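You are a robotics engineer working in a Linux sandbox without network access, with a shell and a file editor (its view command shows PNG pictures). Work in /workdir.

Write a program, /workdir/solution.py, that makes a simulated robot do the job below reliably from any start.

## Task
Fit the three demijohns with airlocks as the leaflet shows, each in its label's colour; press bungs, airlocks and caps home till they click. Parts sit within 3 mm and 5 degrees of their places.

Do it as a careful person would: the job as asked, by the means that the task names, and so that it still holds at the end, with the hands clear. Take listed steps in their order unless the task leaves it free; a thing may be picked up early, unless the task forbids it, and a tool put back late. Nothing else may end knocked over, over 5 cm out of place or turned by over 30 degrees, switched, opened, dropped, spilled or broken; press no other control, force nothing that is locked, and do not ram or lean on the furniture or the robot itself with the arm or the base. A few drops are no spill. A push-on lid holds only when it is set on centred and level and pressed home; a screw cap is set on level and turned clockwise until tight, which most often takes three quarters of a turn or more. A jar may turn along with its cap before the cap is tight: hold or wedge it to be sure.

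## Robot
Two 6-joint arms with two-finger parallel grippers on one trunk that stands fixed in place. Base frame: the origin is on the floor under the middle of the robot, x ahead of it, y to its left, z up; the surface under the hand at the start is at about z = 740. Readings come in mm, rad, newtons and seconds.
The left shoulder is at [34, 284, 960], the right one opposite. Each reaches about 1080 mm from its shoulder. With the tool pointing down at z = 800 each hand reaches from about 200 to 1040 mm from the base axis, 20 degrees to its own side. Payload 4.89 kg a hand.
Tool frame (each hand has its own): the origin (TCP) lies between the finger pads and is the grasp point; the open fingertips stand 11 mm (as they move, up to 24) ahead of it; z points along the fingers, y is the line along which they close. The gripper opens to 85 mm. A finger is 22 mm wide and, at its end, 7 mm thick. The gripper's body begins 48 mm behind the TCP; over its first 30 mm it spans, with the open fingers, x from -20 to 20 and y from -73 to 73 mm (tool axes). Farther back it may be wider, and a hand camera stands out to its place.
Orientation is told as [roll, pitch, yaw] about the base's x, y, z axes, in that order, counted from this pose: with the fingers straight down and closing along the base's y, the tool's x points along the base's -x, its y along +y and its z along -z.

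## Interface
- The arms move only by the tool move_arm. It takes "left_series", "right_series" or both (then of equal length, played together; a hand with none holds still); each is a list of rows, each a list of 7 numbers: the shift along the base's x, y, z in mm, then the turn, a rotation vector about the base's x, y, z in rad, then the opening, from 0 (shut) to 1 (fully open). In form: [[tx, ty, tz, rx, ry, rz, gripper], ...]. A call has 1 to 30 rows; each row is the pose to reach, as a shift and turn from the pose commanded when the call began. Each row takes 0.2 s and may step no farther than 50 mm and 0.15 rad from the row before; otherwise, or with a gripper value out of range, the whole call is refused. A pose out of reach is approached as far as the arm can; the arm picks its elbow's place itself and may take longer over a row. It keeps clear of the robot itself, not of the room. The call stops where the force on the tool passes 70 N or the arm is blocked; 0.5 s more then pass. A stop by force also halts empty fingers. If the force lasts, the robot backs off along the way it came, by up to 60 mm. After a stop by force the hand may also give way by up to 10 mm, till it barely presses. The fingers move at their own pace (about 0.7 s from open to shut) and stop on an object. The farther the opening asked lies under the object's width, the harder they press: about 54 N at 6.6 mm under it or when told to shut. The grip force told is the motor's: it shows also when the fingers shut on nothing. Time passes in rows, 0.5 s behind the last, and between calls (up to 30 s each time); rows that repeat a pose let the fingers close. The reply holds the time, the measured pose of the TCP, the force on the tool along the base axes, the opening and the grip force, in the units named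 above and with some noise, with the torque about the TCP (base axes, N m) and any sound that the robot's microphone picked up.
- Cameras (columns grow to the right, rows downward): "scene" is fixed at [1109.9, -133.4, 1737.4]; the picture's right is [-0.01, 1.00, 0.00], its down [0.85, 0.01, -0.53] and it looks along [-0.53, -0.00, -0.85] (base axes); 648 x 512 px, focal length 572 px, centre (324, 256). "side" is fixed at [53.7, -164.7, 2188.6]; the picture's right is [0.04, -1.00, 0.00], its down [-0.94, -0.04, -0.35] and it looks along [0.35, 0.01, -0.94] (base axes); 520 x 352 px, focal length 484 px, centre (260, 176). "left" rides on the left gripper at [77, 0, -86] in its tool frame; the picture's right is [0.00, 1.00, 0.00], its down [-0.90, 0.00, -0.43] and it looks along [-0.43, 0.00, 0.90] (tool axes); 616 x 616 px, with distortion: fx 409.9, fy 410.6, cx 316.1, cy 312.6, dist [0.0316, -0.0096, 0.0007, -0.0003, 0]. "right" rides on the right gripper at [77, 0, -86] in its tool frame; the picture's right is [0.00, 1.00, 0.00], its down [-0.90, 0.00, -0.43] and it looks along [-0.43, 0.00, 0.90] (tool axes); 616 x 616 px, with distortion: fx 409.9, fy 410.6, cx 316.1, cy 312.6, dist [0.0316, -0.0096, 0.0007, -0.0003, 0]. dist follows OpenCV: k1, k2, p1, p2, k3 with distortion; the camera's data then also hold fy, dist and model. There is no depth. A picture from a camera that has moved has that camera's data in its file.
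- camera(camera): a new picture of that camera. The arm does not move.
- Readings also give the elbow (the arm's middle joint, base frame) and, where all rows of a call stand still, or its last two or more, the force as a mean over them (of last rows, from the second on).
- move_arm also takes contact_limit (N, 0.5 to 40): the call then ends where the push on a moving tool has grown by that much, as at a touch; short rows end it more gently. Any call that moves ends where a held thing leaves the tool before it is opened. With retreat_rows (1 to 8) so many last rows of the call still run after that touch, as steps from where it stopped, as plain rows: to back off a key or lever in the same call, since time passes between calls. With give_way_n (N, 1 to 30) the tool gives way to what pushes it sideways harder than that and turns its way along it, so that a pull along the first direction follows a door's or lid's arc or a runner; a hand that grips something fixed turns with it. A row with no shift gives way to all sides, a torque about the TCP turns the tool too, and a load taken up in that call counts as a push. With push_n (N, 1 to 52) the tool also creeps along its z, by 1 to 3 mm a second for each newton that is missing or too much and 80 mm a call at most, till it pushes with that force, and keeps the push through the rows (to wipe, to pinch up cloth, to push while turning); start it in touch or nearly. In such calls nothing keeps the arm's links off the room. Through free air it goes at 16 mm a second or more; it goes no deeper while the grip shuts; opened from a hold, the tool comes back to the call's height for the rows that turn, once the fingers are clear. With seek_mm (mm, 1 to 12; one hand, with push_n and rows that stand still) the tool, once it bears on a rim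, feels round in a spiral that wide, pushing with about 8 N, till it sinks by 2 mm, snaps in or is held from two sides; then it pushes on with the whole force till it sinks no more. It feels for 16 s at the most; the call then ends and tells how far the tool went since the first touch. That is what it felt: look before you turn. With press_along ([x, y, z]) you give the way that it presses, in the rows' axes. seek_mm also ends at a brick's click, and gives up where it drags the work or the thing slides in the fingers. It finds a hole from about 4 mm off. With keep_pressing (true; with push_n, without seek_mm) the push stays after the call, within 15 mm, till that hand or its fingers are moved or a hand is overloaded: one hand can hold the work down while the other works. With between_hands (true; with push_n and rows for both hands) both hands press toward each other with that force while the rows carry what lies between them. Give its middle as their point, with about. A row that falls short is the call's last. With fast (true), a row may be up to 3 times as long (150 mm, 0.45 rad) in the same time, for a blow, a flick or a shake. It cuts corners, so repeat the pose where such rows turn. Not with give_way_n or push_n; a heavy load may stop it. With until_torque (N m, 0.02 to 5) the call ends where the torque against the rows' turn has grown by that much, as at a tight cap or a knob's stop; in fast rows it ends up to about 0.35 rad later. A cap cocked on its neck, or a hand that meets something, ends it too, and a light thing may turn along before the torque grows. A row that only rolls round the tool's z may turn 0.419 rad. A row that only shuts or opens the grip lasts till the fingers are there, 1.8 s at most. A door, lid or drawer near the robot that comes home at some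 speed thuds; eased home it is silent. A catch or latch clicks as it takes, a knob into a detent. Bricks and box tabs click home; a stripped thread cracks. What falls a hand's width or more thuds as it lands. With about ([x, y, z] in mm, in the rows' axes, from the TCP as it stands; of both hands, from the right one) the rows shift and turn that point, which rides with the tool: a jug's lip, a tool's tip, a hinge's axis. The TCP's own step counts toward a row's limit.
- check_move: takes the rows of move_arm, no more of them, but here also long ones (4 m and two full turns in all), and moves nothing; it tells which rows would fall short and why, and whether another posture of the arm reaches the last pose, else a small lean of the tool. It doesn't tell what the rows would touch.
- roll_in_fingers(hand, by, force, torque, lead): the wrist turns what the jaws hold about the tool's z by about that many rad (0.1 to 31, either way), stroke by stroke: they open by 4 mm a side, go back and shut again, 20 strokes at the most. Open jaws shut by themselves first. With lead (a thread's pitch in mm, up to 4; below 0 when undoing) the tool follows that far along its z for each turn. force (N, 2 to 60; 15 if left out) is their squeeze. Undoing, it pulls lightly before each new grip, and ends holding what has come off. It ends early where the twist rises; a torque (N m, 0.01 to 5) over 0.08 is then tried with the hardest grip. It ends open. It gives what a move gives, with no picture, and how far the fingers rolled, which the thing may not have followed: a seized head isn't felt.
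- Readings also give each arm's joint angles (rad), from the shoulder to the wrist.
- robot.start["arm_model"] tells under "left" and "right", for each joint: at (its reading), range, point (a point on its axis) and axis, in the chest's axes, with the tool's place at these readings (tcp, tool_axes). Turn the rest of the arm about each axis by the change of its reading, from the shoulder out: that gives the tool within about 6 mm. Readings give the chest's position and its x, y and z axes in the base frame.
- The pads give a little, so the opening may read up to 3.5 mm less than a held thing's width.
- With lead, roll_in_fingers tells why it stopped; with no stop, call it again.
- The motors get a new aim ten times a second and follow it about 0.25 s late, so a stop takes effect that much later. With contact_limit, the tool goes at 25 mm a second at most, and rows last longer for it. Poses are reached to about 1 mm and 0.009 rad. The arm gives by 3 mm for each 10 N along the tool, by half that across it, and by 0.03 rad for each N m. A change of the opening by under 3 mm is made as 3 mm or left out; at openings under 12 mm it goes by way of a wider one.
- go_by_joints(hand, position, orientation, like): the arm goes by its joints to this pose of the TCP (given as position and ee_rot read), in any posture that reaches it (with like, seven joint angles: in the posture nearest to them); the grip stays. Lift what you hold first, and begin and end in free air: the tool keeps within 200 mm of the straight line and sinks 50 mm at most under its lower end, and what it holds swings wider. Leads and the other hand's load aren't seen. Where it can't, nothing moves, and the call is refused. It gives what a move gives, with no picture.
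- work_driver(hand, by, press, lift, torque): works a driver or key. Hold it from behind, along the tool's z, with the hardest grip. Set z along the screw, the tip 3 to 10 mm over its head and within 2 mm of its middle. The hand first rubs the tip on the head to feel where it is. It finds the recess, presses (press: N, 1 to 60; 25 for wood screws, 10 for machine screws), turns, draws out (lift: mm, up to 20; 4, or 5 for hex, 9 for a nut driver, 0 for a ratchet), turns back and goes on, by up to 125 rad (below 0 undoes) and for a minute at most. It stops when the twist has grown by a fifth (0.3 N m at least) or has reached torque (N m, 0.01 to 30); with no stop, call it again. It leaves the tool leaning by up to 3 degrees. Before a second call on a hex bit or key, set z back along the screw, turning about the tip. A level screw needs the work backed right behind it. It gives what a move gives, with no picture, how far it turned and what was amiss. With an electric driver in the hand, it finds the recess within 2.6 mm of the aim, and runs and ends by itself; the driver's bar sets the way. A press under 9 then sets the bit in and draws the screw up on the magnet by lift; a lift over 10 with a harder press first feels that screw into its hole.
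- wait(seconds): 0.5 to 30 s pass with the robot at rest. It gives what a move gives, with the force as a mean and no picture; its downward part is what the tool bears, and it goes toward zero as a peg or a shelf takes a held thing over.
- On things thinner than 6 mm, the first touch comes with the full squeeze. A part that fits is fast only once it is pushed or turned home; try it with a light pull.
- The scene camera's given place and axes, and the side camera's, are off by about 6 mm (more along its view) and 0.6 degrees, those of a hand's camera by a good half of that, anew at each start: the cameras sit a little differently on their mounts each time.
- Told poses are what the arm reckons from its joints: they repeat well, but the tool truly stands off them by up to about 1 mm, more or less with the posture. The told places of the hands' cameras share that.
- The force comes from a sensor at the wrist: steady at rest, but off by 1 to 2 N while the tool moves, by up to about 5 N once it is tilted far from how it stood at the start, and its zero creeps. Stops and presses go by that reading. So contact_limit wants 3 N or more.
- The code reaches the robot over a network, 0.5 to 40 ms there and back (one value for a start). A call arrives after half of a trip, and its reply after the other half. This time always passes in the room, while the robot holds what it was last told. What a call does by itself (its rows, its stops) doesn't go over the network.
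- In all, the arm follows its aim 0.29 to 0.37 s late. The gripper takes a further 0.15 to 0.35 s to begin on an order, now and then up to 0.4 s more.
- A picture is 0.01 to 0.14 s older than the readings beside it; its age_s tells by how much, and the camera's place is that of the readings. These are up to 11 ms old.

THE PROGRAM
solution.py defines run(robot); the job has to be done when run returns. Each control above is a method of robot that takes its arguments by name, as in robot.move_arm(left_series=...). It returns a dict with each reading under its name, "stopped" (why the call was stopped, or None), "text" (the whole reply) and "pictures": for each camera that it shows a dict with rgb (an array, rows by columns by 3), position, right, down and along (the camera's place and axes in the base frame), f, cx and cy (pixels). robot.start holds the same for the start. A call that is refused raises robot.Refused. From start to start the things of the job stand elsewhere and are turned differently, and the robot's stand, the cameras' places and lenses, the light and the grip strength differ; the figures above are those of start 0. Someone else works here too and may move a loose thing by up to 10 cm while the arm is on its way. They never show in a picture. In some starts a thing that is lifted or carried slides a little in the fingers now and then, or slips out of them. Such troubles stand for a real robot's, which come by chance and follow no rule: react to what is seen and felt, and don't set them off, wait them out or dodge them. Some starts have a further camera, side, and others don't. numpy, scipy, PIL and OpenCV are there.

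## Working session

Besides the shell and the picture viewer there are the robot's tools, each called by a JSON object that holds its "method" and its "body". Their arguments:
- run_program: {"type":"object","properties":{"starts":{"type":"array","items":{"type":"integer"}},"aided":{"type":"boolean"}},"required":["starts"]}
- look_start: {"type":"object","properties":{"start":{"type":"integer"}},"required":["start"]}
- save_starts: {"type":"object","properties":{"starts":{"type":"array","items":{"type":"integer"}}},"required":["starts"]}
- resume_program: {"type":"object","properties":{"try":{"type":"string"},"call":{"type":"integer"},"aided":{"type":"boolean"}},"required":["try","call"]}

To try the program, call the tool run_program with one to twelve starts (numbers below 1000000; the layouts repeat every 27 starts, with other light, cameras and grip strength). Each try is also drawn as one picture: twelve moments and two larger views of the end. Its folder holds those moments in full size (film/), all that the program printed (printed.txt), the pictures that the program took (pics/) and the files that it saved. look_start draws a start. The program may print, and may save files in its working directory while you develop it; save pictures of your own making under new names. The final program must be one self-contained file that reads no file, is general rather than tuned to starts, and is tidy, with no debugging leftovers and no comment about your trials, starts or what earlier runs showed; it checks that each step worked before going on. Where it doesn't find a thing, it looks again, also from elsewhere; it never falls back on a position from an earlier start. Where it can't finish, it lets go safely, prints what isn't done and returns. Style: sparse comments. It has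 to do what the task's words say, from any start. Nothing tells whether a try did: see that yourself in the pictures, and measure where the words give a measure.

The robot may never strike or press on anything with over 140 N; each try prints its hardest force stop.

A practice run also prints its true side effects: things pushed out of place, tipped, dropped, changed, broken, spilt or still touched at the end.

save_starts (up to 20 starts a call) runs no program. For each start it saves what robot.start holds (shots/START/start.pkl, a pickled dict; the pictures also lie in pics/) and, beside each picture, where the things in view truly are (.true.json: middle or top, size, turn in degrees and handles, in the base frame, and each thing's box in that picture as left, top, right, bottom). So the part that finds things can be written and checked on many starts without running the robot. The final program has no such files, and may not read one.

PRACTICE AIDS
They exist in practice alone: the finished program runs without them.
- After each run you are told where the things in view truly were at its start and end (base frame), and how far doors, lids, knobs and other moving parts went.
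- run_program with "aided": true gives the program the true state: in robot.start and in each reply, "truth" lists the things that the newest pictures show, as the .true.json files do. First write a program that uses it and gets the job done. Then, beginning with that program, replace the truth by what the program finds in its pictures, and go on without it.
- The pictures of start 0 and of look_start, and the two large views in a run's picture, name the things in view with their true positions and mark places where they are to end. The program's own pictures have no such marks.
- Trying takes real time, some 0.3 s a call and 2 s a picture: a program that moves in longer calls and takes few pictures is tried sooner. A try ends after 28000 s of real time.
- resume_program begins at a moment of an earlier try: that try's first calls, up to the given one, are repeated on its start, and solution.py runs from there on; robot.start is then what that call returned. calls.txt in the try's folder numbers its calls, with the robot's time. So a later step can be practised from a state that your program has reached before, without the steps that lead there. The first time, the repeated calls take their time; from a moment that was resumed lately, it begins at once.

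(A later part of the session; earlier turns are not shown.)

```bash
cd /workdir && sed -n 1,520p solution.py
```

```text
"""Fits three demijohns with collar, bung, airlock, bell float and dust cap.

Lengths are in mm, angles in rad and places in the base frame, unless said otherwise.
"""
import itertools
import re
from collections import Counter
from contextlib import suppress
from copy import copy
from dataclasses import dataclass, replace
from functools import cached_property, lru_cache
from typing import NamedTuple

import cv2
import numpy as np
from scipy import ndimage
from scipy.optimize import least_squares
from scipy.sparse.csgraph import dijkstra
from scipy.spatial.transform import Rotation

X, Y, Z = np.eye(3)
DOWN = np.diag([-1.0, 1.0, -1.0])
TABLE = 740.0
WIDEST, PRESSING = 85.0, 24.0    # openings of the gripper
STEEP = -0.62                    # the tool's z points down at least this much when it takes a part
SURE = 0.8                       # the score from which a sighting counts as certain
COLOURS = ('red', 'yellow', 'blue')


class Setback(Exception):
    """A step did not work out and has to be tried afresh."""


class Astray(Setback):
    """The stand seems not to be where it was."""


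class Blocked(Setback):
    """There is no free grasp of a part."""


class Awkward(Setback):
    """The part lies in the fingers so that it can't be fitted."""


MISHAPS = (Setback, ValueError, IndexError, cv2.error)    # the last three come of degenerate views


# ---------------------------------------------------------------- geometry

def norm(v):
    return np.linalg.norm(v, axis=-1)


def unit(v):
    return v / np.maximum(norm(v), 1e-9)[..., None]


def turn(vector):
    return Rotation.from_rotvec(vector).as_matrix()


def heading(angle):
    return np.array([np.cos(angle), np.sin(angle), 0.0])


def bearing(v):
    return np.arctan2(v[1], v[0])


def crosswise(axis):
    a = unit(np.cross(axis, X if abs(axis[0]) < 0.7 else Y))
    return a, np.cross(axis, a)


def angle_between(a, b):
    return np.arccos(np.clip(a @ b, -1, 1))


def turn_between(a, b):
    """Rotation vectors that take the axes a to the axes b."""
    return Rotation.from_matrix(b @ np.swapaxes(a, -1, -2)).as_rotvec()


def table_grid(xs, ys):
    return np.stack([*np.meshgrid(xs, ys, indexing='ij'), np.full((len(xs), len(ys)), TABLE)], -1)


def slab(start, ray, low, high):
    ray = np.where(abs(ray) < 1e-9, 1e-9, ray)
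    a, b = (low - start) / ray, (high - start) / ray
    return np.minimum(a, b), np.maximum(a, b)


def circle(centre, axis, radius, step=2.0):
    """Points and tangents."""
    angle = np.linspace(0, 2 * np.pi, max(12, int(2 * np.pi * radius / step)), endpoint=False)
    a, b = crosswise(axis)
    radial = np.outer(np.cos(angle), a) + np.outer(np.sin(angle), b)
    return centre + radius * radial, np.cross(axis, radial)


def line(a, b, step=2.0):
    """Points and tangents."""
    count = max(1, int(norm(b - a) / step))
    return (a + np.outer((np.arange(count) + 0.5) / count, b - a), np.tile(unit(b - a), (count, 1)))


def joined(curves):
    return tuple(np.concatenate(column) for column in zip(*curves))


class Tube(NamedTuple):
    foot: np.ndarray
    axis: np.ndarray
    length: float
    outer: float
    inner: float = 0.0

    def ends(self, radius):
        ring = circle(self.foot, self.axis, radius, radius / 4)[0]
        return ring, ring + self.length * self.axis

    def corners(self):
        return np.concatenate(self.ends(self.outer))

    def distance(self, points):
        d = points - self.foot
        along = d @ self.axis
        radial = norm(d - along[..., None] * self.axis) - self.outer
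        axial = np.maximum(-along, along - self.length)
        return (np.hypot(np.maximum(radial, 0), np.maximum(axial, 0))
                + np.minimum(np.maximum(radial, axial), 0))

    def hides(self, points, eye, skin=0.3):
        start, ray = points - self.foot, eye - points
        height, rise = start @ self.axis, ray @ self.axis
        a, b = start - np.outer(height, self.axis), ray - np.outer(rise, self.axis)
        first, last = np.clip(slab(height, rise, skin, self.length - skin), 0, 1)
        nearest = np.clip(-(a * b).sum(-1) / ((b * b).sum(-1) + 1e-9), first, last)
        least, *ends = (norm(a + t[:, None] * b) for t in (nearest, first, last))
        return (first < last) & (least < self.outer - skin) & (np.maximum(*ends) > self.inner + skin)

    def flanks(self, eye):
        """The two straight lines of the outline."""
        flat = eye - self.foot - self.axis * ((eye - self.foot) @ self.axis)
        if norm(flat) < 1.2 * self.outer:
            return []
        cos, u = self.outer / norm(flat), unit(flat)
        feet = [self.foot + self.outer * (cos * u + s * np.sqrt(1 - cos ** 2) * np.cross(self.axis, u))
                for s in (-1, 1)]
        return [line(foot, foot + self.length * self.axis) for foot in feet]


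class Box(NamedTuple):
    centre: np.ndarray
    axes: np.ndarray
    half: np.ndarray

    def lattice(self, step):
        grids = [np.linspace(-h, h, int(np.ceil(2 * h / step)) + 1) for h in self.half]
        return self.centre + np.array(list(itertools.product(*grids))) @ self.axes.T

    def corners(self):
        return self.lattice(1e4)

    def distance(self, points):
        d = abs((points - self.centre) @ self.axes) - self.half
        return norm(np.maximum(d, 0)) + np.minimum(d.max(-1), 0)

    def hides(self, points, eye, skin=0.3):
        first, last = slab((points - self.centre) @ self.axes, (eye - points) @ self.axes,
                           skin - self.half, self.half - skin)
        return np.maximum(first.max(-1), 0) < np.minimum(last.min(-1), 1)


def hidden(points, eye, solids):
    result = np.zeros(len(points), bool)
    for solid in solids:
        result |= solid.hides(points, eye)
    return result


# ---------------------------------------------------------------- the things of the job

class Kind(NamedTuple):
    tubes: tuple    # (outer radius, inner radius, from, to), counted from the foot
    rims: tuple     # (radius, height) of the edges that show
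    radius: float
    length: float
    seat: float     # height of the foot over the table once fitted
    mouth: float    # height of the foot over the table where it begins to engage
    entered: float  # how far above its seat it has surely found its way in
    proud: float    # how far above its seat it may be let go
    depth: float    # how far below its top the fingers may reach while it is fitted
    squeeze: float  # how far under its width the fingers are told to close
    pushes: tuple   # N, one after the other while it is held; none for a part that does not click

    @property
    def travel(self):
        return self.mouth - self.seat

    @property
    def rim(self):
        """The height of the face that the fingertips press on."""
        return max(high for outer, _, _, high in self.tubes if outer > self.radius / 2)

    @property
    def poised(self):
        """How far above its seat it leaves the mouth in view."""
        return max(self.travel + 6, 26)


KINDS = {
    'collar': Kind(((27, 21.5, 0, 12),), ((27, 0), (27, 12), (21.5, 0), (21.5, 12)),
                   27, 12, 152, 174, 4, 4, 10.5, 5, ()),
    'bung': Kind(((14, 6, 0, 14), (19, 6, 14, 28)), ((19, 13.5), (19, 28), (6.7, 28), (12.5, 0), (5.5, 0)),
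                 19, 28, 160, 174, 11.5, 9, 13, 8, (20,)),
    'airlock': Kind(((5.2, 0, 0, 20), (19, 0, 20, 32), (19, 16, 32, 64), (5, 0, 32, 68)),
                    ((19, 20), (19, 32), (19, 64), (16, 64)), 19, 68, 168, 188, 14, 4, 36, 8, (26, 38, 50)),
    'float': Kind(((11.2, 0, 0, 29.7), (10, 0, 29.7, 31)), ((11.2, 0), (11.2, 29.7), (10, 31)),
                  11, 31, 208, 236, 9, 9, 8, 4, ()),
    'cap': Kind(((23, 0, 0, 19), (21, 0, 19, 21)), ((23, 0), (23, 19), (21, 21)),
                23, 21, 225, 232, 3.5, 3.5, 17, 9, (22, 34, 45)),
}
STEPS = tuple(KINDS)


@dataclass(frozen=True, eq=False)
class Part:
    kind: str
    colour: str
    centre: np.ndarray
    axis: np.ndarray    # from its foot to its top
    score: float = 1.0
    propped: bool = False    # whether it leans or lies on something other than the table

    def __str__(self):
        return f'{self.colour} {self.kind}'

    @property
    def shape(self):
        return KINDS[self.kind]

    @property
    def lying(self):
        return bool(abs(self.axis[2]) < 0.7)

    @property
    def upset(self):
        """Airlocks are laid out on their sides, the other parts upright."""
        return not self.lying if self.kind == 'airlock' else bool(self.axis[2] < 0.7)

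    @property
    def endwise(self):
        """In the tool frame: whether the fingers close on its two ends."""
        return bool(abs(self.axis[1]) > 0.9)

    @property
    def width(self):
        """In the tool frame: its size between the fingers."""
        return self.shape.length if self.endwise else 2 * self.shape.radius

    def at(self, height):
        return self.centre + (height - self.shape.length / 2) * self.axis

    def moved(self, shift, spin, pivot):
        R = turn(spin)
        return replace(self, centre=pivot + R @ (self.centre - pivot) + shift, axis=R @ self.axis)

    def seen_from(self, place, axes):
        return replace(self, centre=(self.centre - place) @ axes, axis=self.axis @ axes)

    def carried_to(self, place, axes):
        return replace(self, centre=place + axes @ self.centre, axis=axes @ self.axis)

    def solids(self):
        return [Tube(self.at(low), self.axis, high - low, outer, inner)
                for outer, inner, low, high in self.shape.tubes]

    @property
    def altitude(self):
        """The height of its lowest point over the table."""
        return min(min(tube.foot[2], tube.foot[2] + tube.length * self.axis[2]) - tube.outer * norm(self.axis[:2])
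                   for tube in self.solids()) - TABLE

    def resting_at(self, spot):
        return replace(self, centre=np.append(spot[:2], self.centre[2] - self.altitude))

    def overlaps(self, other):
        points = np.vstack([other.centre] + [tube.corners() for tube in other.solids()])
        return norm(other.centre - self.centre) < 20 or min(tube.distance(points).min() for tube in self.solids()) < -5

    def edges(self, eye):
        rims = [circle(self.at(height), self.axis, radius, min(2.0, radius / 8))
                for radius, height in self.shape.rims]
        return joined(rims + [f for tube in self.solids()[:3] for f in tube.flanks(eye)])


@dataclass(frozen=True, eq=False)
class Stand:
    centre: np.ndarray
    yaw: float          # the row of demijohns runs along the y of this heading
    colours: tuple
    fitted: frozenset = frozenset()    # (colour, kind)
    focus: str = ''     # the one demijohn whose edges count

    SPACING = 120.0
    BOARD = np.array([60.0, 185.0, 5.0])
    BELLY = ((55, 10, 100), (53, 100, 110), (49, 110, 120), (44, 120, 129), (36, 129, 142))
    NECK = ((28, 0, 142, 152), (19, 15, 152, 174))

    @property
    def axes(self):
        return turn(Z * self.yaw)

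    @property
    def top(self):
        return TABLE + max([174] + [KINDS[k].seat + KINDS[k].length for _, k in self.fitted])

    def jar(self, colour):
        return self.centre + self.axes[:, 1] * self.SPACING * (self.colours.index(colour) - 1)

    def seat(self, kind, colour):
        shape = KINDS[kind]
        return Part(kind, 'white' if kind == 'float' else colour,
                    self.jar(colour) + Z * (shape.seat + shape.length / 2), Z)

    def hull(self, margin=0.0):
        height = (self.top - TABLE) / 2
        return Box(self.centre + Z * height, self.axes, np.append(self.BOARD[:2] + margin, height))

    def with_parts(self, parts):
        return replace(self, fitted=self.fitted | set(parts))

    def without(self, kind, colour):
        return replace(self, fitted=self.fitted - {(colour, kind)})

    def moved(self, shift, spin, pivot):
        return replace(self, centre=pivot + turn(spin) @ (self.centre - pivot) + shift,
                       yaw=self.yaw + spin[2])

    def neck(self, colour):
        return [Tube(self.jar(colour) + Z * low, Z, high - low, outer, inner)
                for outer, inner, low, high in self.NECK]

    def solids(self):
        solids = [Box(self.centre + Z * self.BOARD[2], self.axes, self.BOARD)]
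        solids += [Box(self.centre + self.axes @ [0, y, 40], self.axes, np.array([35.0, 5, 30]))
                   for y in self.SPACING * (np.arange(4) - 1.5)]
        for colour in self.colours:
            solids += [Tube(self.jar(colour) + Z * low, Z, high - low, radius)
                       for radius, low, high in self.BELLY] + self.neck(colour)
        return solids + [s for colour, kind in self.fitted for s in self.seat(kind, colour).solids()]

    def edges(self, eye):
        corners = [self.centre + self.axes @ (self.BOARD * [x, y, 2])
                   for x, y in ((-1, -1), (1, -1), (1, 1), (-1, 1))]
        curves = [] if self.focus else [line(corners[i - 1], corners[i], 5.0) for i in range(4)]
        for colour in [self.focus] if self.focus else self.colours:
            rims = [(19, 174), (15, 174)] * ((colour, 'bung') not in self.fitted)
            rims += [(28, 152)] * ((colour, 'collar') not in self.fitted)
            curves += [circle(self.jar(colour) + Z * height, Z, radius) for radius, height in rims]
            curves += [f for tube in self.neck(colour) for f in tube.flanks(eye)]
            curves += [self.seat(kind, colour).edges(eye) for kind in ('bung', 'airlock', 'cap')
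                       if (colour, kind) in self.fitted]
        return joined(curves)


# ---------------------------------------------------------------- the robot's shape

def fingertip(opening):
    """How far the fingertips stand ahead of the TCP."""
    return np.sqrt(57.5 ** 2 - (opening / 2 - 5.7) ** 2) - 33.0


def gripper_boxes(opening):
    """In the tool frame: the two pads, the other links, and the camera with its fittings."""
    h, tip = opening / 2, fingertip(opening)
    knee, crank = (h + 25, tip - 50), (58 + 0.07 * opening, -63 - 0.29 * opening)
    bars = [((h + 3.5, tip), (h + 3.5, tip - 38), 3.5, 11), ((h + 9.5, tip - 6), (h + 9.5, tip - 44), 3.5, 10),
            ((h + 2, tip - 43), (h + 30, tip - 51), 7, 15), (knee, crank, 7, 12),
            ((h + 7, tip - 44), (13, -78), 7, 20), ((0, -60), (30, -60), 12, 20)]
    boxes = []
    for (a, b, thick, wide), side in itertools.product(bars, (1, -1)):
        a, b = np.array([0, side * a[0], a[1]]), np.array([0, side * b[0], b[1]])
        along = unit(b - a)
        boxes.append(Box((a + b) / 2, np.stack([X, np.cross(along, X), along], 1),
                         np.array([wide, thick, norm(b - a) / 2])))
    return boxes + [Box(np.array([-44.0, 0, -104]), np.eye(3), np.array([13.0, 18, 22])),
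                    Box(np.array([81.0, 0, -98]), turn(-Y * 0.44), np.array([14.0, 18, 13]))]


@lru_cache(maxsize=64)
def gripper_points(opening, step):
    """Points in the fingertips, and in the rest of the gripper."""
    clouds = [box.lattice(step) for box in gripper_boxes(opening)]
    return np.concatenate(clouds[:4]), np.concatenate(clouds[4:])


class Kinematics:
    """Closed-form model of one arm, elbow up.

    A posture is (heading, shoulder, elbow, wrist rise, wrist side tilt, tool roll).
    """

    def __init__(self, model, chest):
        point, axis = np.array(model['point']), np.array(model['axis'])
        lateral = axis[1]
        self.base = point[0] + chest
        self.upper = norm(np.cross(point[3] - point[1], lateral))
        self.fore = norm(np.cross(point[4] - point[3], lateral))
        self.offset = (point[5] - point[0]) @ lateral
        self.upper_offset = (point[1] - point[0]) @ lateral
        self.wrist = abs((point[6] - point[5]) @ axis[5])
        self.tool = abs((np.array(model['tcp']) - point[5]) @ axis[6])
        self.limit = np.array(model['range'])[:, 1]

    def inverse(self, place, axes):
        """Postures for poses, and whether each is comfortably within reach."""
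        z = axes[..., 2]
        d = place - self.tool * z - self.base
        flat = np.maximum(np.hypot(d[..., 0], d[..., 1]), abs(self.offset))
        head = np.arctan2(d[..., 1], d[..., 0]) - np.arcsin(self.offset / flat)
        u = np.stack([np.cos(head), np.sin(head), 0 * head], -1)
        n = np.cross(Z, u)
        a = unit(np.cross(z, n))
        rise = np.arctan2(a[..., 2], (a * u).sum(-1))
        side = np.arcsin(np.clip((z * n).sum(-1), -1, 1))
        roll = np.arctan2((axes[..., 1] * a).sum(-1), -(axes[..., 0] * a).sum(-1))
        e = d - self.wrist * a
        out, up = (e * u).sum(-1), e[..., 2]
        bend = (out ** 2 + up ** 2 - self.upper ** 2 - self.fore ** 2) / (2 * self.upper * self.fore)
        elbow = np.arccos(np.clip(bend, -1, 1))
        shoulder = np.arctan2(out, up) - np.arctan2(self.fore * np.sin(elbow),
                                                    self.upper + self.fore * np.cos(elbow))
        ok = ((abs(head) < 1.6) & (shoulder > -0.7) & (shoulder < self.limit[1] - 0.1)
              & (elbow > 0.28) & (elbow < self.limit[3] - 0.25) & (flat > abs(self.offset) + 90)
              & (shoulder + elbow + rise < self.limit[4] - 0.2) & (rise > -1.0) & (rise < 1.85)
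              & (abs(side) < 1.0) & (abs(roll) < self.limit[6] - 0.06))
        return np.stack([head, shoulder, elbow, rise, side, roll], -1), ok

    def forward(self, posture):
        """Tool place, tool axes, and the centres and radii of balls that fill the arm."""
        head, shoulder, elbow, rise, side, roll = (v[..., None] for v in np.moveaxis(posture, -1, 0))
        u = np.cos(head) * X + np.sin(head) * Y
        n = np.cross(Z, u)
        knee = self.base + self.upper * (np.sin(shoulder) * u + np.cos(shoulder) * Z)
        fore = np.sin(shoulder + elbow) * u + np.cos(shoulder + elbow) * Z
        wrist1 = knee + self.fore * fore
        a = np.cos(rise) * u + np.sin(rise) * Z
        wrist2 = wrist1 + self.offset * n
        wrist3 = wrist2 + self.wrist * a
        z = np.cos(side) * np.cross(n, a) + np.sin(side) * n
        x = np.sin(roll) * np.cross(a, z) - np.cos(roll) * a
        upper, housing = self.upper_offset * n, 0.3 * self.offset * n
        links = [(self.base + upper, knee + upper, 58, 10), (knee + upper, knee, 60, 4), (knee, wrist1, 43, 12),
                 (wrist1 + 30 * fore - housing, wrist1 + 30 * fore + housing, 55, 2), (wrist1 - housing, wrist2, 44, 5),
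                 (wrist2 - 12 * a, wrist3 + 8 * a, 44, 5), (wrist3 - 20 * z, wrist3 + 132 * z, 41, 8)]
        balls = np.concatenate([np.linspace(p, q, count, axis=-2) for p, q, _, count in links], -2)
        radii = np.concatenate([[radius] * count for _, _, radius, count in links])
        return wrist3 + self.tool * z, np.stack([x, np.cross(z, x), z], -1), balls, radii


# ---------------------------------------------------------------- vision

def disc(radius):
    return cv2.getStructuringElement(cv2.MORPH_ELLIPSE, (2 * int(radius) + 1,) * 2)


def morph(mask, operation, radius):
    return cv2.morphologyEx(mask.astype(np.uint8), operation, disc(radius)) > 0


def sample(image, pixels):
    return cv2.remap(image, pixels.astype(np.float32), None, cv2.INTER_LINEAR)


def fill_hull(canvas, pixels, value=1):
    hull = cv2.convexHull(np.clip(pixels * 16, -1e5, 1e5).round().astype(np.int32))
    cv2.fillConvexPoly(canvas, hull, value, shift=4)
    return canvas


def told_pose(data):
    u, _, v = np.linalg.svd(np.stack([data['right'], data['down'], data['along']], 1))
    return np.array(data['position'], float), u @ v


def white_balance(rgb):
    """Gains that make the table grey."""
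    smooth = cv2.GaussianBlur(rgb[:len(rgb) // 2].astype(np.float32), (0, 0), 3.0).reshape(-1, 3)
    value = smooth.max(1)
    dull = smooth[(value - smooth.min(1) < 0.25 * value) & (value < 190)]
    if len(dull) < 1000:
        return np.ones(3)
    ratio = np.median(dull / (dull.mean(1, keepdims=True) + 1e-3), axis=0)
    return 1 / ratio


class Picture:
    """A picture of a hand's camera, with the pose of that hand."""

    def __init__(self, data, hand, opening):
        self.data, self.hand, self.opening = data, hand, opening
        self.size = np.array(data['rgb'].shape[1::-1])
        self.focal = np.array([data['f'], data.get('fy', data['f'])])
        self.middle = np.array([data['cx'], data['cy']])
        self.lens = np.array(data.get('dist', np.zeros(5)), float)
        self.told = told_pose(data)
        self.tool_axes = self.told[1] @ hand.mount[1].T
        self.tool_place = self.told[0] - self.tool_axes @ hand.mount[0]
        self.correct(hand.correction)
        self.parts = []

    def afresh(self):
        """The same picture without what has been worked out from its pixels."""
        picture = Picture(self.data, self.hand, self.opening)
        picture.parts = self.parts
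        return picture
```

```bash
cd /workdir && sed -n 520,1060p solution.py
```

```text
        return picture

    def correct(self, correction):
        self.eye = self.told[0] + self.told[1] @ correction[:3]
        self.axes = self.told[1] @ turn(correction[3:])

    def project(self, points):
        local = (points - self.eye) @ self.axes
        flat = local[..., :2] / np.maximum(local[..., 2:], 1.0)
        x, y = np.moveaxis(flat, -1, 0)
        k1, k2, p1, p2, k3 = self.lens
        r2 = np.minimum(x * x + y * y, 1.5)
        skew = np.stack([2 * p1 * x * y + p2 * (r2 + 2 * x * x), p1 * (r2 + 2 * y * y) + 2 * p2 * x * y], -1)
        bent = flat * (1 + r2 * (k1 + r2 * (k2 + r2 * k3)))[..., None] + skew
        return np.where(local[..., 2:] > 1.0, bent * self.focal + self.middle, -1e3)

    def on_level(self, pixel, z):
        flat = cv2.undistortPoints(((pixel - self.middle) / self.focal)[None, None], np.eye(3), self.lens)
        ray = self.axes @ np.append(flat, 1)
        return self.eye + ray * (z - self.eye[2]) / min(ray[2], -1e-3)

    @cached_property
    def gripper(self):
        """The fingers as solids; the pads keep their faces, so that a held part shows."""
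        boxes = gripper_boxes(self.opening)[:-2]
        boxes[:2] = [Box(box.centre + 1.5 * Y * np.sign(box.centre[1]), box.axes, box.half + 1.5) for box in boxes[:2]]
        return [Box(self.tool_place + self.tool_axes @ box.centre, self.tool_axes @ box.axes, box.half)
                for box in boxes]

    def shows(self, points, solids, border=5):
        pixels = self.project(points)
        inside = ((pixels > border) & (pixels < self.size - 1 - border)).all(-1)
        inside[inside] = ~hidden(points[inside], self.eye, solids)
        return inside

    def silhouette(self, solids, margin=0):
        canvas = np.zeros(self.size[::-1], np.uint8)
        for solid in solids:
            corners = solid.corners()
            corners = corners[(corners - self.eye) @ self.axes[:, 2] > 15]
            if len(corners) > 2:
                fill_hull(canvas, self.project(corners))
        return morph(canvas, cv2.MORPH_DILATE, margin)

    def clear_of(self, solids):
        return ~(self.silhouette(self.gripper, 4) | self.silhouette(solids, 2))

    @cached_property
    def rgb(self):
        return (self.data['rgb'] * self.hand.balance).astype(np.float32)

    @cached_property
    def hsv(self):
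        smooth = cv2.GaussianBlur(self.rgb, (0, 0), 0.8)
        return cv2.split(cv2.cvtColor(smooth, cv2.COLOR_RGB2HSV))

    @cached_property
    def gradient(self):
        """Along columns and rows, for each colour, relative to the brightness."""
        smooth = cv2.GaussianBlur(self.rgb, (0, 0), 0.9)
        level = cv2.GaussianBlur(self.rgb.max(2), (0, 0), 8.0)[..., None] + 30
        return [cv2.Sobel(smooth, -1, dx, 1 - dx) / (8 * level) for dx in (1, 0)]

    @cached_property
    def table(self):
        """Bare table top: wide, smooth, grey and fairly dark."""
        smooth = cv2.GaussianBlur(self.rgb, (0, 0), 2.0)
        value = smooth.max(2)
        log = np.log(smooth.mean(2) + 20)
        slope = np.hypot(cv2.Sobel(log, -1, 1, 0), cv2.Sobel(log, -1, 0, 1)) / 8
        plain = (slope < 0.018) & (value - smooth.min(2) < 0.1 * value + 3) & (value < 200)
        labels, count = ndimage.label(morph(plain & self.clear_of([]), cv2.MORPH_OPEN, 5))
        if not count:
            return plain & False
        index = np.arange(1, count + 1)
        area, level = np.bincount(labels.ravel())[1:], ndimage.mean(value, labels, index)
        usual = level[np.argmax(area / level ** 2)]
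        return morph(np.isin(labels, index[(area > 600) & (level < 1.4 * usual)]), cv2.MORPH_DILATE, 3)

    @cached_property
    def masks(self):
        hue, saturation, value = self.hsv
        weight = cv2.resize(self.table.astype(np.float32), None, fx=0.125, fy=0.125, interpolation=cv2.INTER_AREA)
        small = cv2.resize(value * self.table, weight.shape[::-1], interpolation=cv2.INTER_AREA)
        ground = ((cv2.GaussianBlur(small, (0, 0), 4) + 0.1) / (cv2.GaussianBlur(weight, (0, 0), 4) + 1e-3))
        ground = cv2.resize(ground, tuple(self.size))
        lit = value * saturation > 16
        return {'red': lit & (saturation > 0.42) & ((hue < 16) | (hue > 345)),
                'yellow': lit & (saturation > 0.5) & (hue > 38) & (hue < 68),
                'blue': lit & (saturation > 0.35) & (hue > 200) & (hue < 238),
                'white': (saturation < 0.22) & (value > 1.25 * ground + 12),
                'wood': lit & (saturation > 0.18) & (saturation < 0.65) & (hue > 18) & (hue < 48)}


class Fit(NamedTuple):
    thing: object
    support: float    # share of the edges in view that the picture bears out
    count: int


def twist(shift=(0, 0, 0), spin=(0, 0, 0)):
    return np.concatenate([shift, spin]).astype(float)


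def edge_profiles(picture, points, tangents, reach):
    """Offsets across each edge, the strength of the picture's edges there, and the normals."""
    pixels = picture.project(points)
    along = unit(picture.project(points + 0.05 * tangents) - pixels)
    normals = along[:, ::-1] * [-1, 1]
    offsets = np.arange(-reach - 1, reach + 1.5, 1.0)
    places = pixels[:, None] + offsets[:, None] * normals[:, None]
    gx, gy = (sample(g, places) for g in picture.gradient)
    across, lengthwise = (norm(gx * v[:, :1, None] + gy * v[:, 1:, None]) for v in (normals, along))
    before, here, after = across[:, :-2], across[:, 1:-1], across[:, 2:]
    peak = (here >= before) & (here > after) & (here > 1.8 * lengthwise[:, 1:-1])
    strength = peak * here ** 2 / (here ** 2 + 0.025 ** 2)
    fine = 0.5 * (after - before) / np.maximum(2 * here - before - after, 1e-6)
    return offsets[1:-1] + np.clip(fine, -0.5, 0.5), strength, normals


def fit_edges(picture, thing, pivot, motions, others=(), search=True):
    """Moves a model till its edges lie on the picture's.

    motions are twists about the pivot; the search goes up to once each of them, either way.
    """
    motions = np.array(motions)
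    screens = picture.gripper + list(others)
    support, count = 0.0, 0
    for span in (1.0, 0.25) * search + (0, 0, 0):
        points, tangents = thing.edges(picture.eye)
        seen = picture.shows(points, screens + thing.solids())
        points, tangents, count = points[seen], tangents[seen], int(seen.sum())
        if count < 20:
            return Fit(thing, 0.0, count)
        flows = motions[:, None, :3] + np.cross(motions[:, None, 3:], points - pivot)
        flows = (picture.project(points + 0.01 * flows) - picture.project(points)) * 100
        reach = int(min(span * norm(flows).sum(0).max(), 70)) + 3
        offsets, strength, normals = edge_profiles(picture, points, tangents, reach)
        effect = (flows * normals).sum(-1).T
        rows = np.arange(count)
        if span:
            sweep = span * np.percentile(abs(effect), 90, axis=0)
            ticks = np.clip(np.ceil(sweep), 1, 11).astype(int)
            while np.prod(2 * ticks + 1) > 40000:
                ticks[ticks.argmax()] -= 1
            width = 1.0 + 1.5 * (sweep / ticks).max()
            tent = -(np.arange(-int(width), int(width) + 1) / width) ** 2
            score = ndimage.grey_dilation(strength, structure=tent[None], mode='constant')
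            trials = np.array(list(itertools.product(*[np.linspace(-span, span, 2 * t + 1) for t in ticks])))
            columns = np.clip((trials @ effect.T).round().astype(int) + reach, 0, 2 * reach)
            amount = trials[np.argmax(score[rows, columns].mean(1) - 0.01 * norm(trials))]
        else:
            best = np.argmax(strength / (1 + (offsets / 1.5) ** 2), axis=1)
            gap, trust = offsets[rows, best], strength[rows, best]
            amount = np.zeros(len(motions))
            for _ in range(5):
                weight = trust / (1 + ((gap - effect @ amount) / 0.8) ** 2)
                amount = np.linalg.solve((effect.T * weight) @ effect + 4 * np.eye(len(motions)),
                                         (effect.T * weight) @ gap)
            support = float(np.mean(trust * (abs(gap - effect @ amount) < 1.5)))
        move = amount @ motions
        thing = thing.moved(move[:3], move[3:], pivot)
    return Fit(thing, support, count)


def refine_resting(picture, part, others):
    motions = [twist(X * 4), twist(Y * 4)]
    if part.propped:
        motions += [twist(unit(part.centre - picture.eye) * 8)] + [twist(spin=0.17 * v) for v in crosswise(part.axis)]
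    elif part.lying:
        motions += [twist(spin=Z * 0.15)]
    return fit_edges(picture, part, part.centre, motions, others)


def rest_poses(colour, kinds, strays):
    """Groups of parts in the poses in which they can rest, likeliest first; strays may rest in any pose."""
    around = [heading(a) for a in np.arange(24) * np.pi / 12]
    anyhow = [heading(2.4 * i) * np.sqrt(1 - z * z) + Z * z for i, z in enumerate(np.linspace(1, -1, 140))]
    groups = [[(kind, Z) for kind in ('collar', 'bung', 'float', 'cap')],
              [('airlock', axis) for axis in around],
              [('airlock', Z), ('airlock', -Z), ('bung', -Z)],
              [(kind, axis) for kind in ('collar', 'float', 'cap') for axis in around[:12]],
              [('bung', unit(axis + Z * 0.48)) for axis in around], [('bung', axis) for axis in around]]
    groups = [[Part(kind, colour, Z, axis) for kind, axis in group if kind in kinds] for group in groups]
    return groups + [[Part(kind, colour, Z, axis, propped=True) for axis in anyhow
                      if axis[2] > -0.1 or kind in ('bung', 'airlock')] for kind in strays]


def match_blob(picture, colour, spot, clear, poses):
    """Each of the posed parts where its silhouette best explains the colour round a spot."""
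    view = unit(spot - picture.eye)
    frame = np.array(crosswise(view))
    span, size = 76, 46
    ticks = np.arange(-span, span + 1.0)
    pixels = picture.project(spot + np.stack(np.meshgrid(ticks, ticks), -1) @ frame)
    paint, bright, known = (sample(m.astype(np.float32), pixels)
                            for m in (picture.masks[colour] & clear, picture.masks['white'] & clear, clear))

    def flatten(points):
        rays = points - picture.eye
        return (rays * (norm(spot - picture.eye) / (rays @ view))[:, None]) @ frame.T + size

    def draw(points):
        canvas = fill_hull(np.zeros((2 * (2 * size + 1),) * 2, np.uint8), 2 * flatten(points) + 0.5)
        return cv2.resize(canvas.astype(np.float32), None, fx=0.5, fy=0.5, interpolation=cv2.INTER_AREA)

    def overlap(image, template):
        return cv2.matchTemplate(image, template, cv2.TM_CCORR)

    for pose in poses:
        part = pose.resting_at(spot)
        kind, axis, tubes = part.kind, part.axis, part.solids()
        body = np.max([draw(t.corners()) for t in tubes[:2]], axis=0)
        if kind == 'collar':
            body -= np.min([draw(end) for end in tubes[0].ends(tubes[0].inner)], axis=0)
        rim = cv2.dilate(body, disc(7)) - cv2.dilate(body, disc(1))
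        pale = 0 * body
        if kind == 'airlock':
            cup, pipe = (draw(tube.corners()) for tube in tubes[2:])
            mouth = draw(tubes[2].ends(tubes[2].inner)[1])
            veil = np.maximum(cup - mouth, pipe) * (axis @ view < 0)
            rim, body, pale = rim * (1 - cup), body * (1 - veil), 0.35 * cup * (1 - body) * part.lying
        elif kind == 'float':    # only what faces up is bright for certain
            end = draw(tubes[0].ends(tubes[0].outer)[int(axis @ view < 0)])
            lit = body - end if part.lying else end
            body, pale = lit, 0.2 * (body - lit)
        shown = overlap(known, body + pale)
        score = (overlap(paint, body) + overlap(bright, pale)) / (shown + overlap(paint, rim) + 1e-3)
        share = np.minimum(shown / (body + pale).sum(), overlap(known, rim) / (rim.sum() + 1e-3) + 0.1)
        share = np.minimum(share, overlap(known, body) / (body.sum() + 1e-3))
        unlikely = part.upset and (kind == 'float' or not part.propped)
        score *= 0.93 * share if unlikely else 0.5 + 0.5 * share
        row, column = np.unravel_index(score.argmax(), score.shape)
        ray = part.centre + (np.array([column, row]) - (span - size)) @ frame - picture.eye
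        centre = picture.eye + ray * (part.centre[2] - picture.eye[2]) / ray[2]
        yield replace(part, centre=centre, score=float(score[row, column]))


def identify(picture, colour, spot, clear, groups, screens, doubt):
    """The fit that best explains a blob by both silhouette and edges, or None.

    The first group holds what is known to lie there; in doubt, only that can end the search early.
    """
    best, merit = None, 0.95
    for poses in groups:
        parts = sorted(match_blob(picture, colour, spot, clear, poses), key=lambda part: -part.score)
        for rank, part in enumerate(parts):
            most, spread = (45, 0.2) if part.propped else (6 if doubt else 3, 0.1)
            if rank >= most or part.score < max(0.56 if doubt else 0.66, parts[0].score - spread):
                break
            fit = refine_resting(picture, part, screens)
            value = part.score + 0.8 * fit.support - 0.1 * part.propped + 0.05 * (poses is groups[0])
            if value > merit and -6 < fit.thing.altitude < 35:
                best, merit = fit, value
        plain = best and best.thing.score > 0.8 and best.thing.score + best.support > 1.55
        if plain and (poses is groups[0] or not doubt):
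            break
    return best


def stands_on_table(picture, part, clear, share):
    """Whether that share of the surroundings is table top, which sets a part off from its print on the leaflet."""
    _, saturation, _ = picture.hsv
    outline = picture.silhouette(part.solids())
    away = cv2.distanceTransform((~outline).astype(np.uint8), cv2.DIST_L2, 3)
    away *= norm(part.centre - picture.eye) / picture.focal[0]
    ring = (away > 4) & (away < 12) & clear
    grey = ring & (saturation < 0.25) & ~picture.masks['white']
    return grey.sum() > share * ring.sum() and (picture.table & (away < 25)).any()


def find_parts(picture, screens, wanted, known, strays):
    """The loose parts in a picture; wanted tells the kinds for each colour, strays the names of fallen parts."""
    clear = picture.clear_of(screens)
    off_table = cv2.distanceTransform((~picture.table).astype(np.uint8), cv2.DIST_L2, 3)
    found = []
    for colour, kinds in wanted.items():
        mask = picture.masks[colour]
        if colour == 'white':
            clear = clear & ~picture.silhouette([s for part in found for s in part.solids()], 3)
        waiting = morph(mask & clear, cv2.MORPH_OPEN, 1)
        for _ in range(40):
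            count, labels, stats, middles = cv2.connectedComponentsWithStats(waiting.astype(np.uint8))
            if count < 2:
                break
            blob = 1 + np.argmax(stats[1:, cv2.CC_STAT_AREA])
            spot = picture.on_level(middles[blob], TABLE + 15)
            distance = norm(spot - picture.eye)
            used, scale = labels == blob, distance / picture.focal[0]
            area = used.sum() * scale ** 2
            if 150 < area < 9000 and distance < 720 and spot[0] > 250 and off_table[used].min() * scale < 22:
                hints = [part for part in known if part.colour == colour and norm(part.centre - spot) < 45]
                fallen = [kind for kind in kinds if f'{colour} {kind}' in strays]
                groups = [hints] + rest_poses(colour, kinds, fallen)
                fit = identify(picture, colour, spot, clear, groups, screens, bool(fallen))
                if fit:
                    part, support, _ = fit
                    covered = picture.silhouette(part.solids(), 3)
                    if (support > 0.25 and (covered & used).sum() > 0.25 * used.sum()
                            and stands_on_table(picture, part, clear, 0.7 if part.upset and not fallen else 0.45)):
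                        part = replace(part, score=max(part.score, (part.score + support) / 2))
                        found.append(right_way_round(picture, part, screens, known))
                        used, clear = covered, clear & ~(covered & mask)
            waiting &= ~used
    return found


def colour_share(picture, part, screens):
    """How much of a part's outline shows its colour; None where the picture can't tell."""
    points = part.edges(picture.eye)[0]
    points = points[~hidden(points, picture.eye, part.solids())]
    seen = picture.shows(points, picture.gripper + screens)
    if seen.mean() < 0.35:
        return None
    mask = picture.masks[part.colour] | picture.masks['white'] & (part.kind == 'airlock')
    mask = morph(mask, cv2.MORPH_DILATE, 3).astype(np.float32)
    return float(sample(mask, picture.project(points[seen])[None]).mean())


def is_seated(picture, stand, kind, colour):
    """Whether the picture shows a part on its seat; a float's top is plain white, an empty cup is not."""
    seat = stand.seat(kind, colour)
    if kind != 'float':
        return (colour_share(picture, seat, stand.without(kind, colour).solids()) or 0) > 0.6
    points = np.concatenate([circle(seat.at(seat.shape.length), Z, radius)[0] for radius in (3, 6)])
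    low, high = np.percentile(sample(picture.rgb, picture.project(points)[None]).min(-1), (15, 85))
    return picture.shows(points, picture.gripper).all() and low > max(0.86 * high, 110)


def roughness(picture, part, screens):
    """How much relief the end that faces the camera shows; None where the picture can't tell."""
    outward = part.axis * np.sign((picture.eye - part.centre) @ part.axis)
    face = part.centre + outward * part.shape.length / 2
    ticks = np.linspace(-1, 1, 25)
    grid = np.stack(np.meshgrid(ticks, ticks), -1)
    points = face + 0.82 * part.shape.radius * grid @ np.array(crosswise(part.axis))
    inside = norm(grid) <= 1
    seen = picture.shows(points[inside], picture.gripper + screens)
    if not seen.all() or norm(face - picture.eye) > 420 or unit(picture.eye - face) @ outward < 0.3:
        return None
    shade = np.log(sample(cv2.GaussianBlur(picture.rgb.mean(2), (0, 0), 1.2), picture.project(points)) + 10)
    smooth = cv2.GaussianBlur(shade * inside, (0, 0), 2.5) / (cv2.GaussianBlur(1.0 * inside, (0, 0), 2.5) + 1e-6)
    return float(np.std((shade - smooth)[inside]))


def right_way_round(picture, part, screens, known=()):
    """Caps and floats have the same outline either way round, but their foot is hollow."""
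    if part.kind not in ('cap', 'float'):
        return part
    relief = roughness(picture, part, screens)
    if relief is None:
        reverse = any(str(p) == str(part) and norm(p.centre - part.centre) < 25 and p.axis @ part.axis < -0.5
                      for p in known)
    else:
        reverse = (relief > 0.05) == ((picture.eye - part.centre) @ part.axis > 0)
    return replace(part, axis=-part.axis) if reverse else part


def track_stand(picture, stand, pivot, others=(), reach=5.0):
    return fit_edges(picture, stand, pivot, [twist(X * reach), twist(Y * reach), twist(spin=Z * reach / 200)], others)


def find_stand(pictures):
    """Looks for the three coloured bands in a row; gives a rough stand, or None."""
    step = 5.0
    spots = table_grid(np.arange(350, 1100, step), np.arange(-650, 550, step))
    evidence = {colour: np.zeros(spots.shape[:2], np.float32) for colour in COLOURS}
    for picture in pictures:
        facing = unit((picture.eye - spots) * [1, 1, 0])
        sideways = np.cross(Z, facing)
        layers = np.dstack([picture.masks[c] for c in COLOURS]).astype(np.float32)
        votes = 0
        for angle, (height, weight) in itertools.product(np.linspace(-0.9, 0.9, 7),
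                                                         ((16, 1), (26, 1), (36, 1), (50, -1), (-8, -1))):
            radial = np.cos(angle) * facing + np.sin(angle) * sideways
            votes = votes + weight * sample(layers, picture.project(spots + 53 * radial + Z * height)) / 21
        for i, colour in enumerate(COLOURS):
            evidence[colour] = np.maximum(evidence[colour], votes[..., i])
    best = (0.25, None)
    for yaw, colours in itertools.product(np.radians(np.arange(-60, 61, 2)), itertools.permutations(COLOURS)):
        offset = np.round(heading(yaw + np.pi / 2)[:2] * Stand.SPACING / step).astype(int)
        score = np.cbrt(np.prod([np.roll(evidence[c], (1 - i) * offset, (0, 1))
                                 for i, c in enumerate(colours)], axis=0))
        index = np.unravel_index(score.argmax(), score.shape)
        if score[index] > best[0]:
            best = (score[index], Stand(spots[index], yaw, colours))
    return best[1]


def calibrate(sightings):
    """The correction to a camera's told pose that makes its (picture, part) sightings agree."""
    anchors, rows = [], []
    for picture, part in sightings:
        top = part.at(part.shape.length)
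        same = [i for i, (name, place) in enumerate(anchors) if name == str(part) and norm(place - top) < 25]
        if not same:
            anchors.append((str(part), top))
        rows.append((picture, same[0] if same else len(anchors) - 1, picture.project(top)))
    places = np.array([place for _, place in anchors])
    scale = np.array([1, 1, 1, 0.002, 0.002, 0.002])

    def misses(values):
        shifted = places + np.pad(values[6:].reshape(-1, 2), ((0, 0), (0, 1)))
        for picture in {row[0] for row in rows}:
            picture.correct(values[:6] * scale)
        return np.concatenate([values[:6] * 0.05] + [p.project(shifted[i]) - pixel for p, i, pixel in rows])

    values = np.zeros(6 + 2 * len(anchors))
    for loss in ('soft_l1', 'cauchy'):
        values = least_squares(misses, values, loss=loss, f_scale=0.7).x
    if np.median(abs(misses(values)[6:])) > 1.0:
        raise Setback('the views of the table do not agree')
    return values[:6] * scale


# ---------------------------------------------------------------- one arm with its gripper and camera

class Hand:
    def __init__(self, robot, side):
        start = robot.start
        self.robot, self.side = robot, side
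        self.arm = Kinematics(start['arm_model'][side], np.array(start['chest position']))
        self.read(start)
        data = start['pictures'][side]
        eye, axes = told_pose(data)
        self.mount = ((eye - self.place) @ self.axes, self.axes.T @ axes)
        self.balance = white_balance(data['rgb'])
        self.correction = np.zeros(6)
        self.first_picture = Picture(data, self, self.opening)
        self.parked = self.posture    # where the arm stands while the other one works
        self.asked = min(self.opening, WIDEST)
        self.held = None    # a part, in the tool frame
        self.clicked = False

    def read(self, reply):
        self.place = np.array(reply[f'{self.side}_position'], float)
        self.axes = Rotation.from_euler('xyz', reply[f'{self.side}_ee_rot']).as_matrix() @ DOWN
        self.opening = reply[f'{self.side}_grip_width']
        self.grip = reply[f'{self.side}_finger_force']

    @property
    def posture(self):
        return self.arm.inverse(self.place, self.axes)[0]

    @property
    def load(self):
        return self.held.carried_to(self.place, self.axes)

    def grips(self):
        return self.grip > 4

    def picture(self):
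        return Picture(self.robot.camera(camera=self.side)['pictures'][self.side], self, self.opening)

    def play(self, poses, **options):
        """Goes through (place, axes) poses; tells whether a touch ended the move."""
        while poses:
            rows = [np.concatenate([place - self.place, turn_between(self.axes, axes), [self.asked / WIDEST]])
                    for place, axes in poses[:30]]
            rows = list(itertools.takewhile(lambda row: norm(row[3:6]) < 2.2, rows))
            try:
                reply = self.robot.move_arm(**{f'{self.side}_series': np.array(rows).tolist()}, **options)
            except self.robot.Refused as refusal:
                raise Setback(f'a move was refused: {refusal}') from None
            self.read(reply)
            for sound in re.findall(r'(?:heard:|,) (snap|click|pop)', reply['text']):
                self.clicked = sound != 'pop'
            if self.held and not self.grips():
                raise Setback(f'the {self.held} is not in the fingers')
            stopped = reply['stopped'] or ''
            if 'as was asked' in stopped:
                return True
            if 'left the tool' in stopped and not self.held:    # the fingertips have come off what they pressed
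                poses = poses[np.argmin([norm(place - self.place) for place, _ in poses]):]
                continue
            if stopped:
                raise Setback(stopped.split(';')[0])
            if 'push_n' not in options and norm(self.place - poses[len(rows) - 1][0]) > 8:
                raise Setback(f'the {self.side} hand fell short')
            poses = poses[len(rows):]
        return False

    def straight(self, places, axes=None, step=30.0):
        """Poses along straight lines through the places; the tool turns on the first."""
        axes = self.axes if axes is None else axes
        poses, spin = [], turn_between(axes, self.axes)
        for start, end in zip([self.place, *places], places):
            count = int(max(norm(end - start) / step, norm(spin) / 0.1)) + 1
            poses += [(end + left * (start - end), turn(left * spin) @ axes) for left in np.arange(count)[::-1] / count]
            spin = 0 * spin
        return poses

    def glide(self, places, axes=None, step=30.0):
        poses = self.straight(places, axes, step)
        self.play(poses + poses[-1:])

    def creep(self, places, axes=None, step=30.0, limit=7.0):
        """Moves slowly and stops at a touch; tells whether there was one."""
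        return self.play(self.straight(places, axes, step), contact_limit=limit)

    def settle(self, place, axes):
        for _ in range(2):
            if norm((place - self.place)[:2]) < 0.6 and norm(turn_between(self.axes, axes)) < 0.02:
                break
            self.glide([place], axes, step=4.0)

    def open_to(self, width):
        self.asked = float(np.clip(width, 0, WIDEST))
        self.play([(self.place, self.axes)])

    def push_down(self, forces, **options):
        """Pushes with one force after the other till there is a click, and eases off."""
        with suppress(Setback):    # however a push ends, the click and the height tell how it went
            for force in itertools.takewhile(lambda _: not self.clicked, forces):
                self.play([(self.place, self.axes)] * 5, push_n=force, press_along=[0, 0, -1], **options)
            self.play([(self.place, self.axes)] * 5, push_n=4, press_along=[0, 0, -1])


# ---------------------------------------------------------------- what stands where

class Room:
    """A map of the table: where it is bare, and what stands on it besides the things of the job.

    Walls rise at its far and right edges. The leaflet leans back, wooden things are low, and
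    whatever else is not seen to be bare counts as tall.
    """
    STEP = 5.0
    ELBOW_ROOM = 540.0    # no wall is nearer to the robot's side than this

    def __init__(self):
        self.cells = table_grid(np.arange(250, 1450, self.STEP), np.arange(-1100, 850, self.STEP))
        self.bare = np.zeros(self.cells.shape[:2], bool)
        self.vacant = self.bare.copy()    # bare, or hidden by a thing of the job
        self.votes = np.zeros(self.bare.shape + (3,), np.float32)
        self.leaflet = []    # the part of the table that it hides, as a flat solid

    def take_in(self, picture, stand, parts, screens):
        clear = picture.clear_of(screens)
        covered = picture.silhouette([s for part in parts for s in part.solids()], 8)
        votes = [mask & ~covered for mask in (clear, picture.masks['wood'], picture.masks['white'])]
        layers = np.dstack([picture.table, *votes]) & clear[..., None]
```

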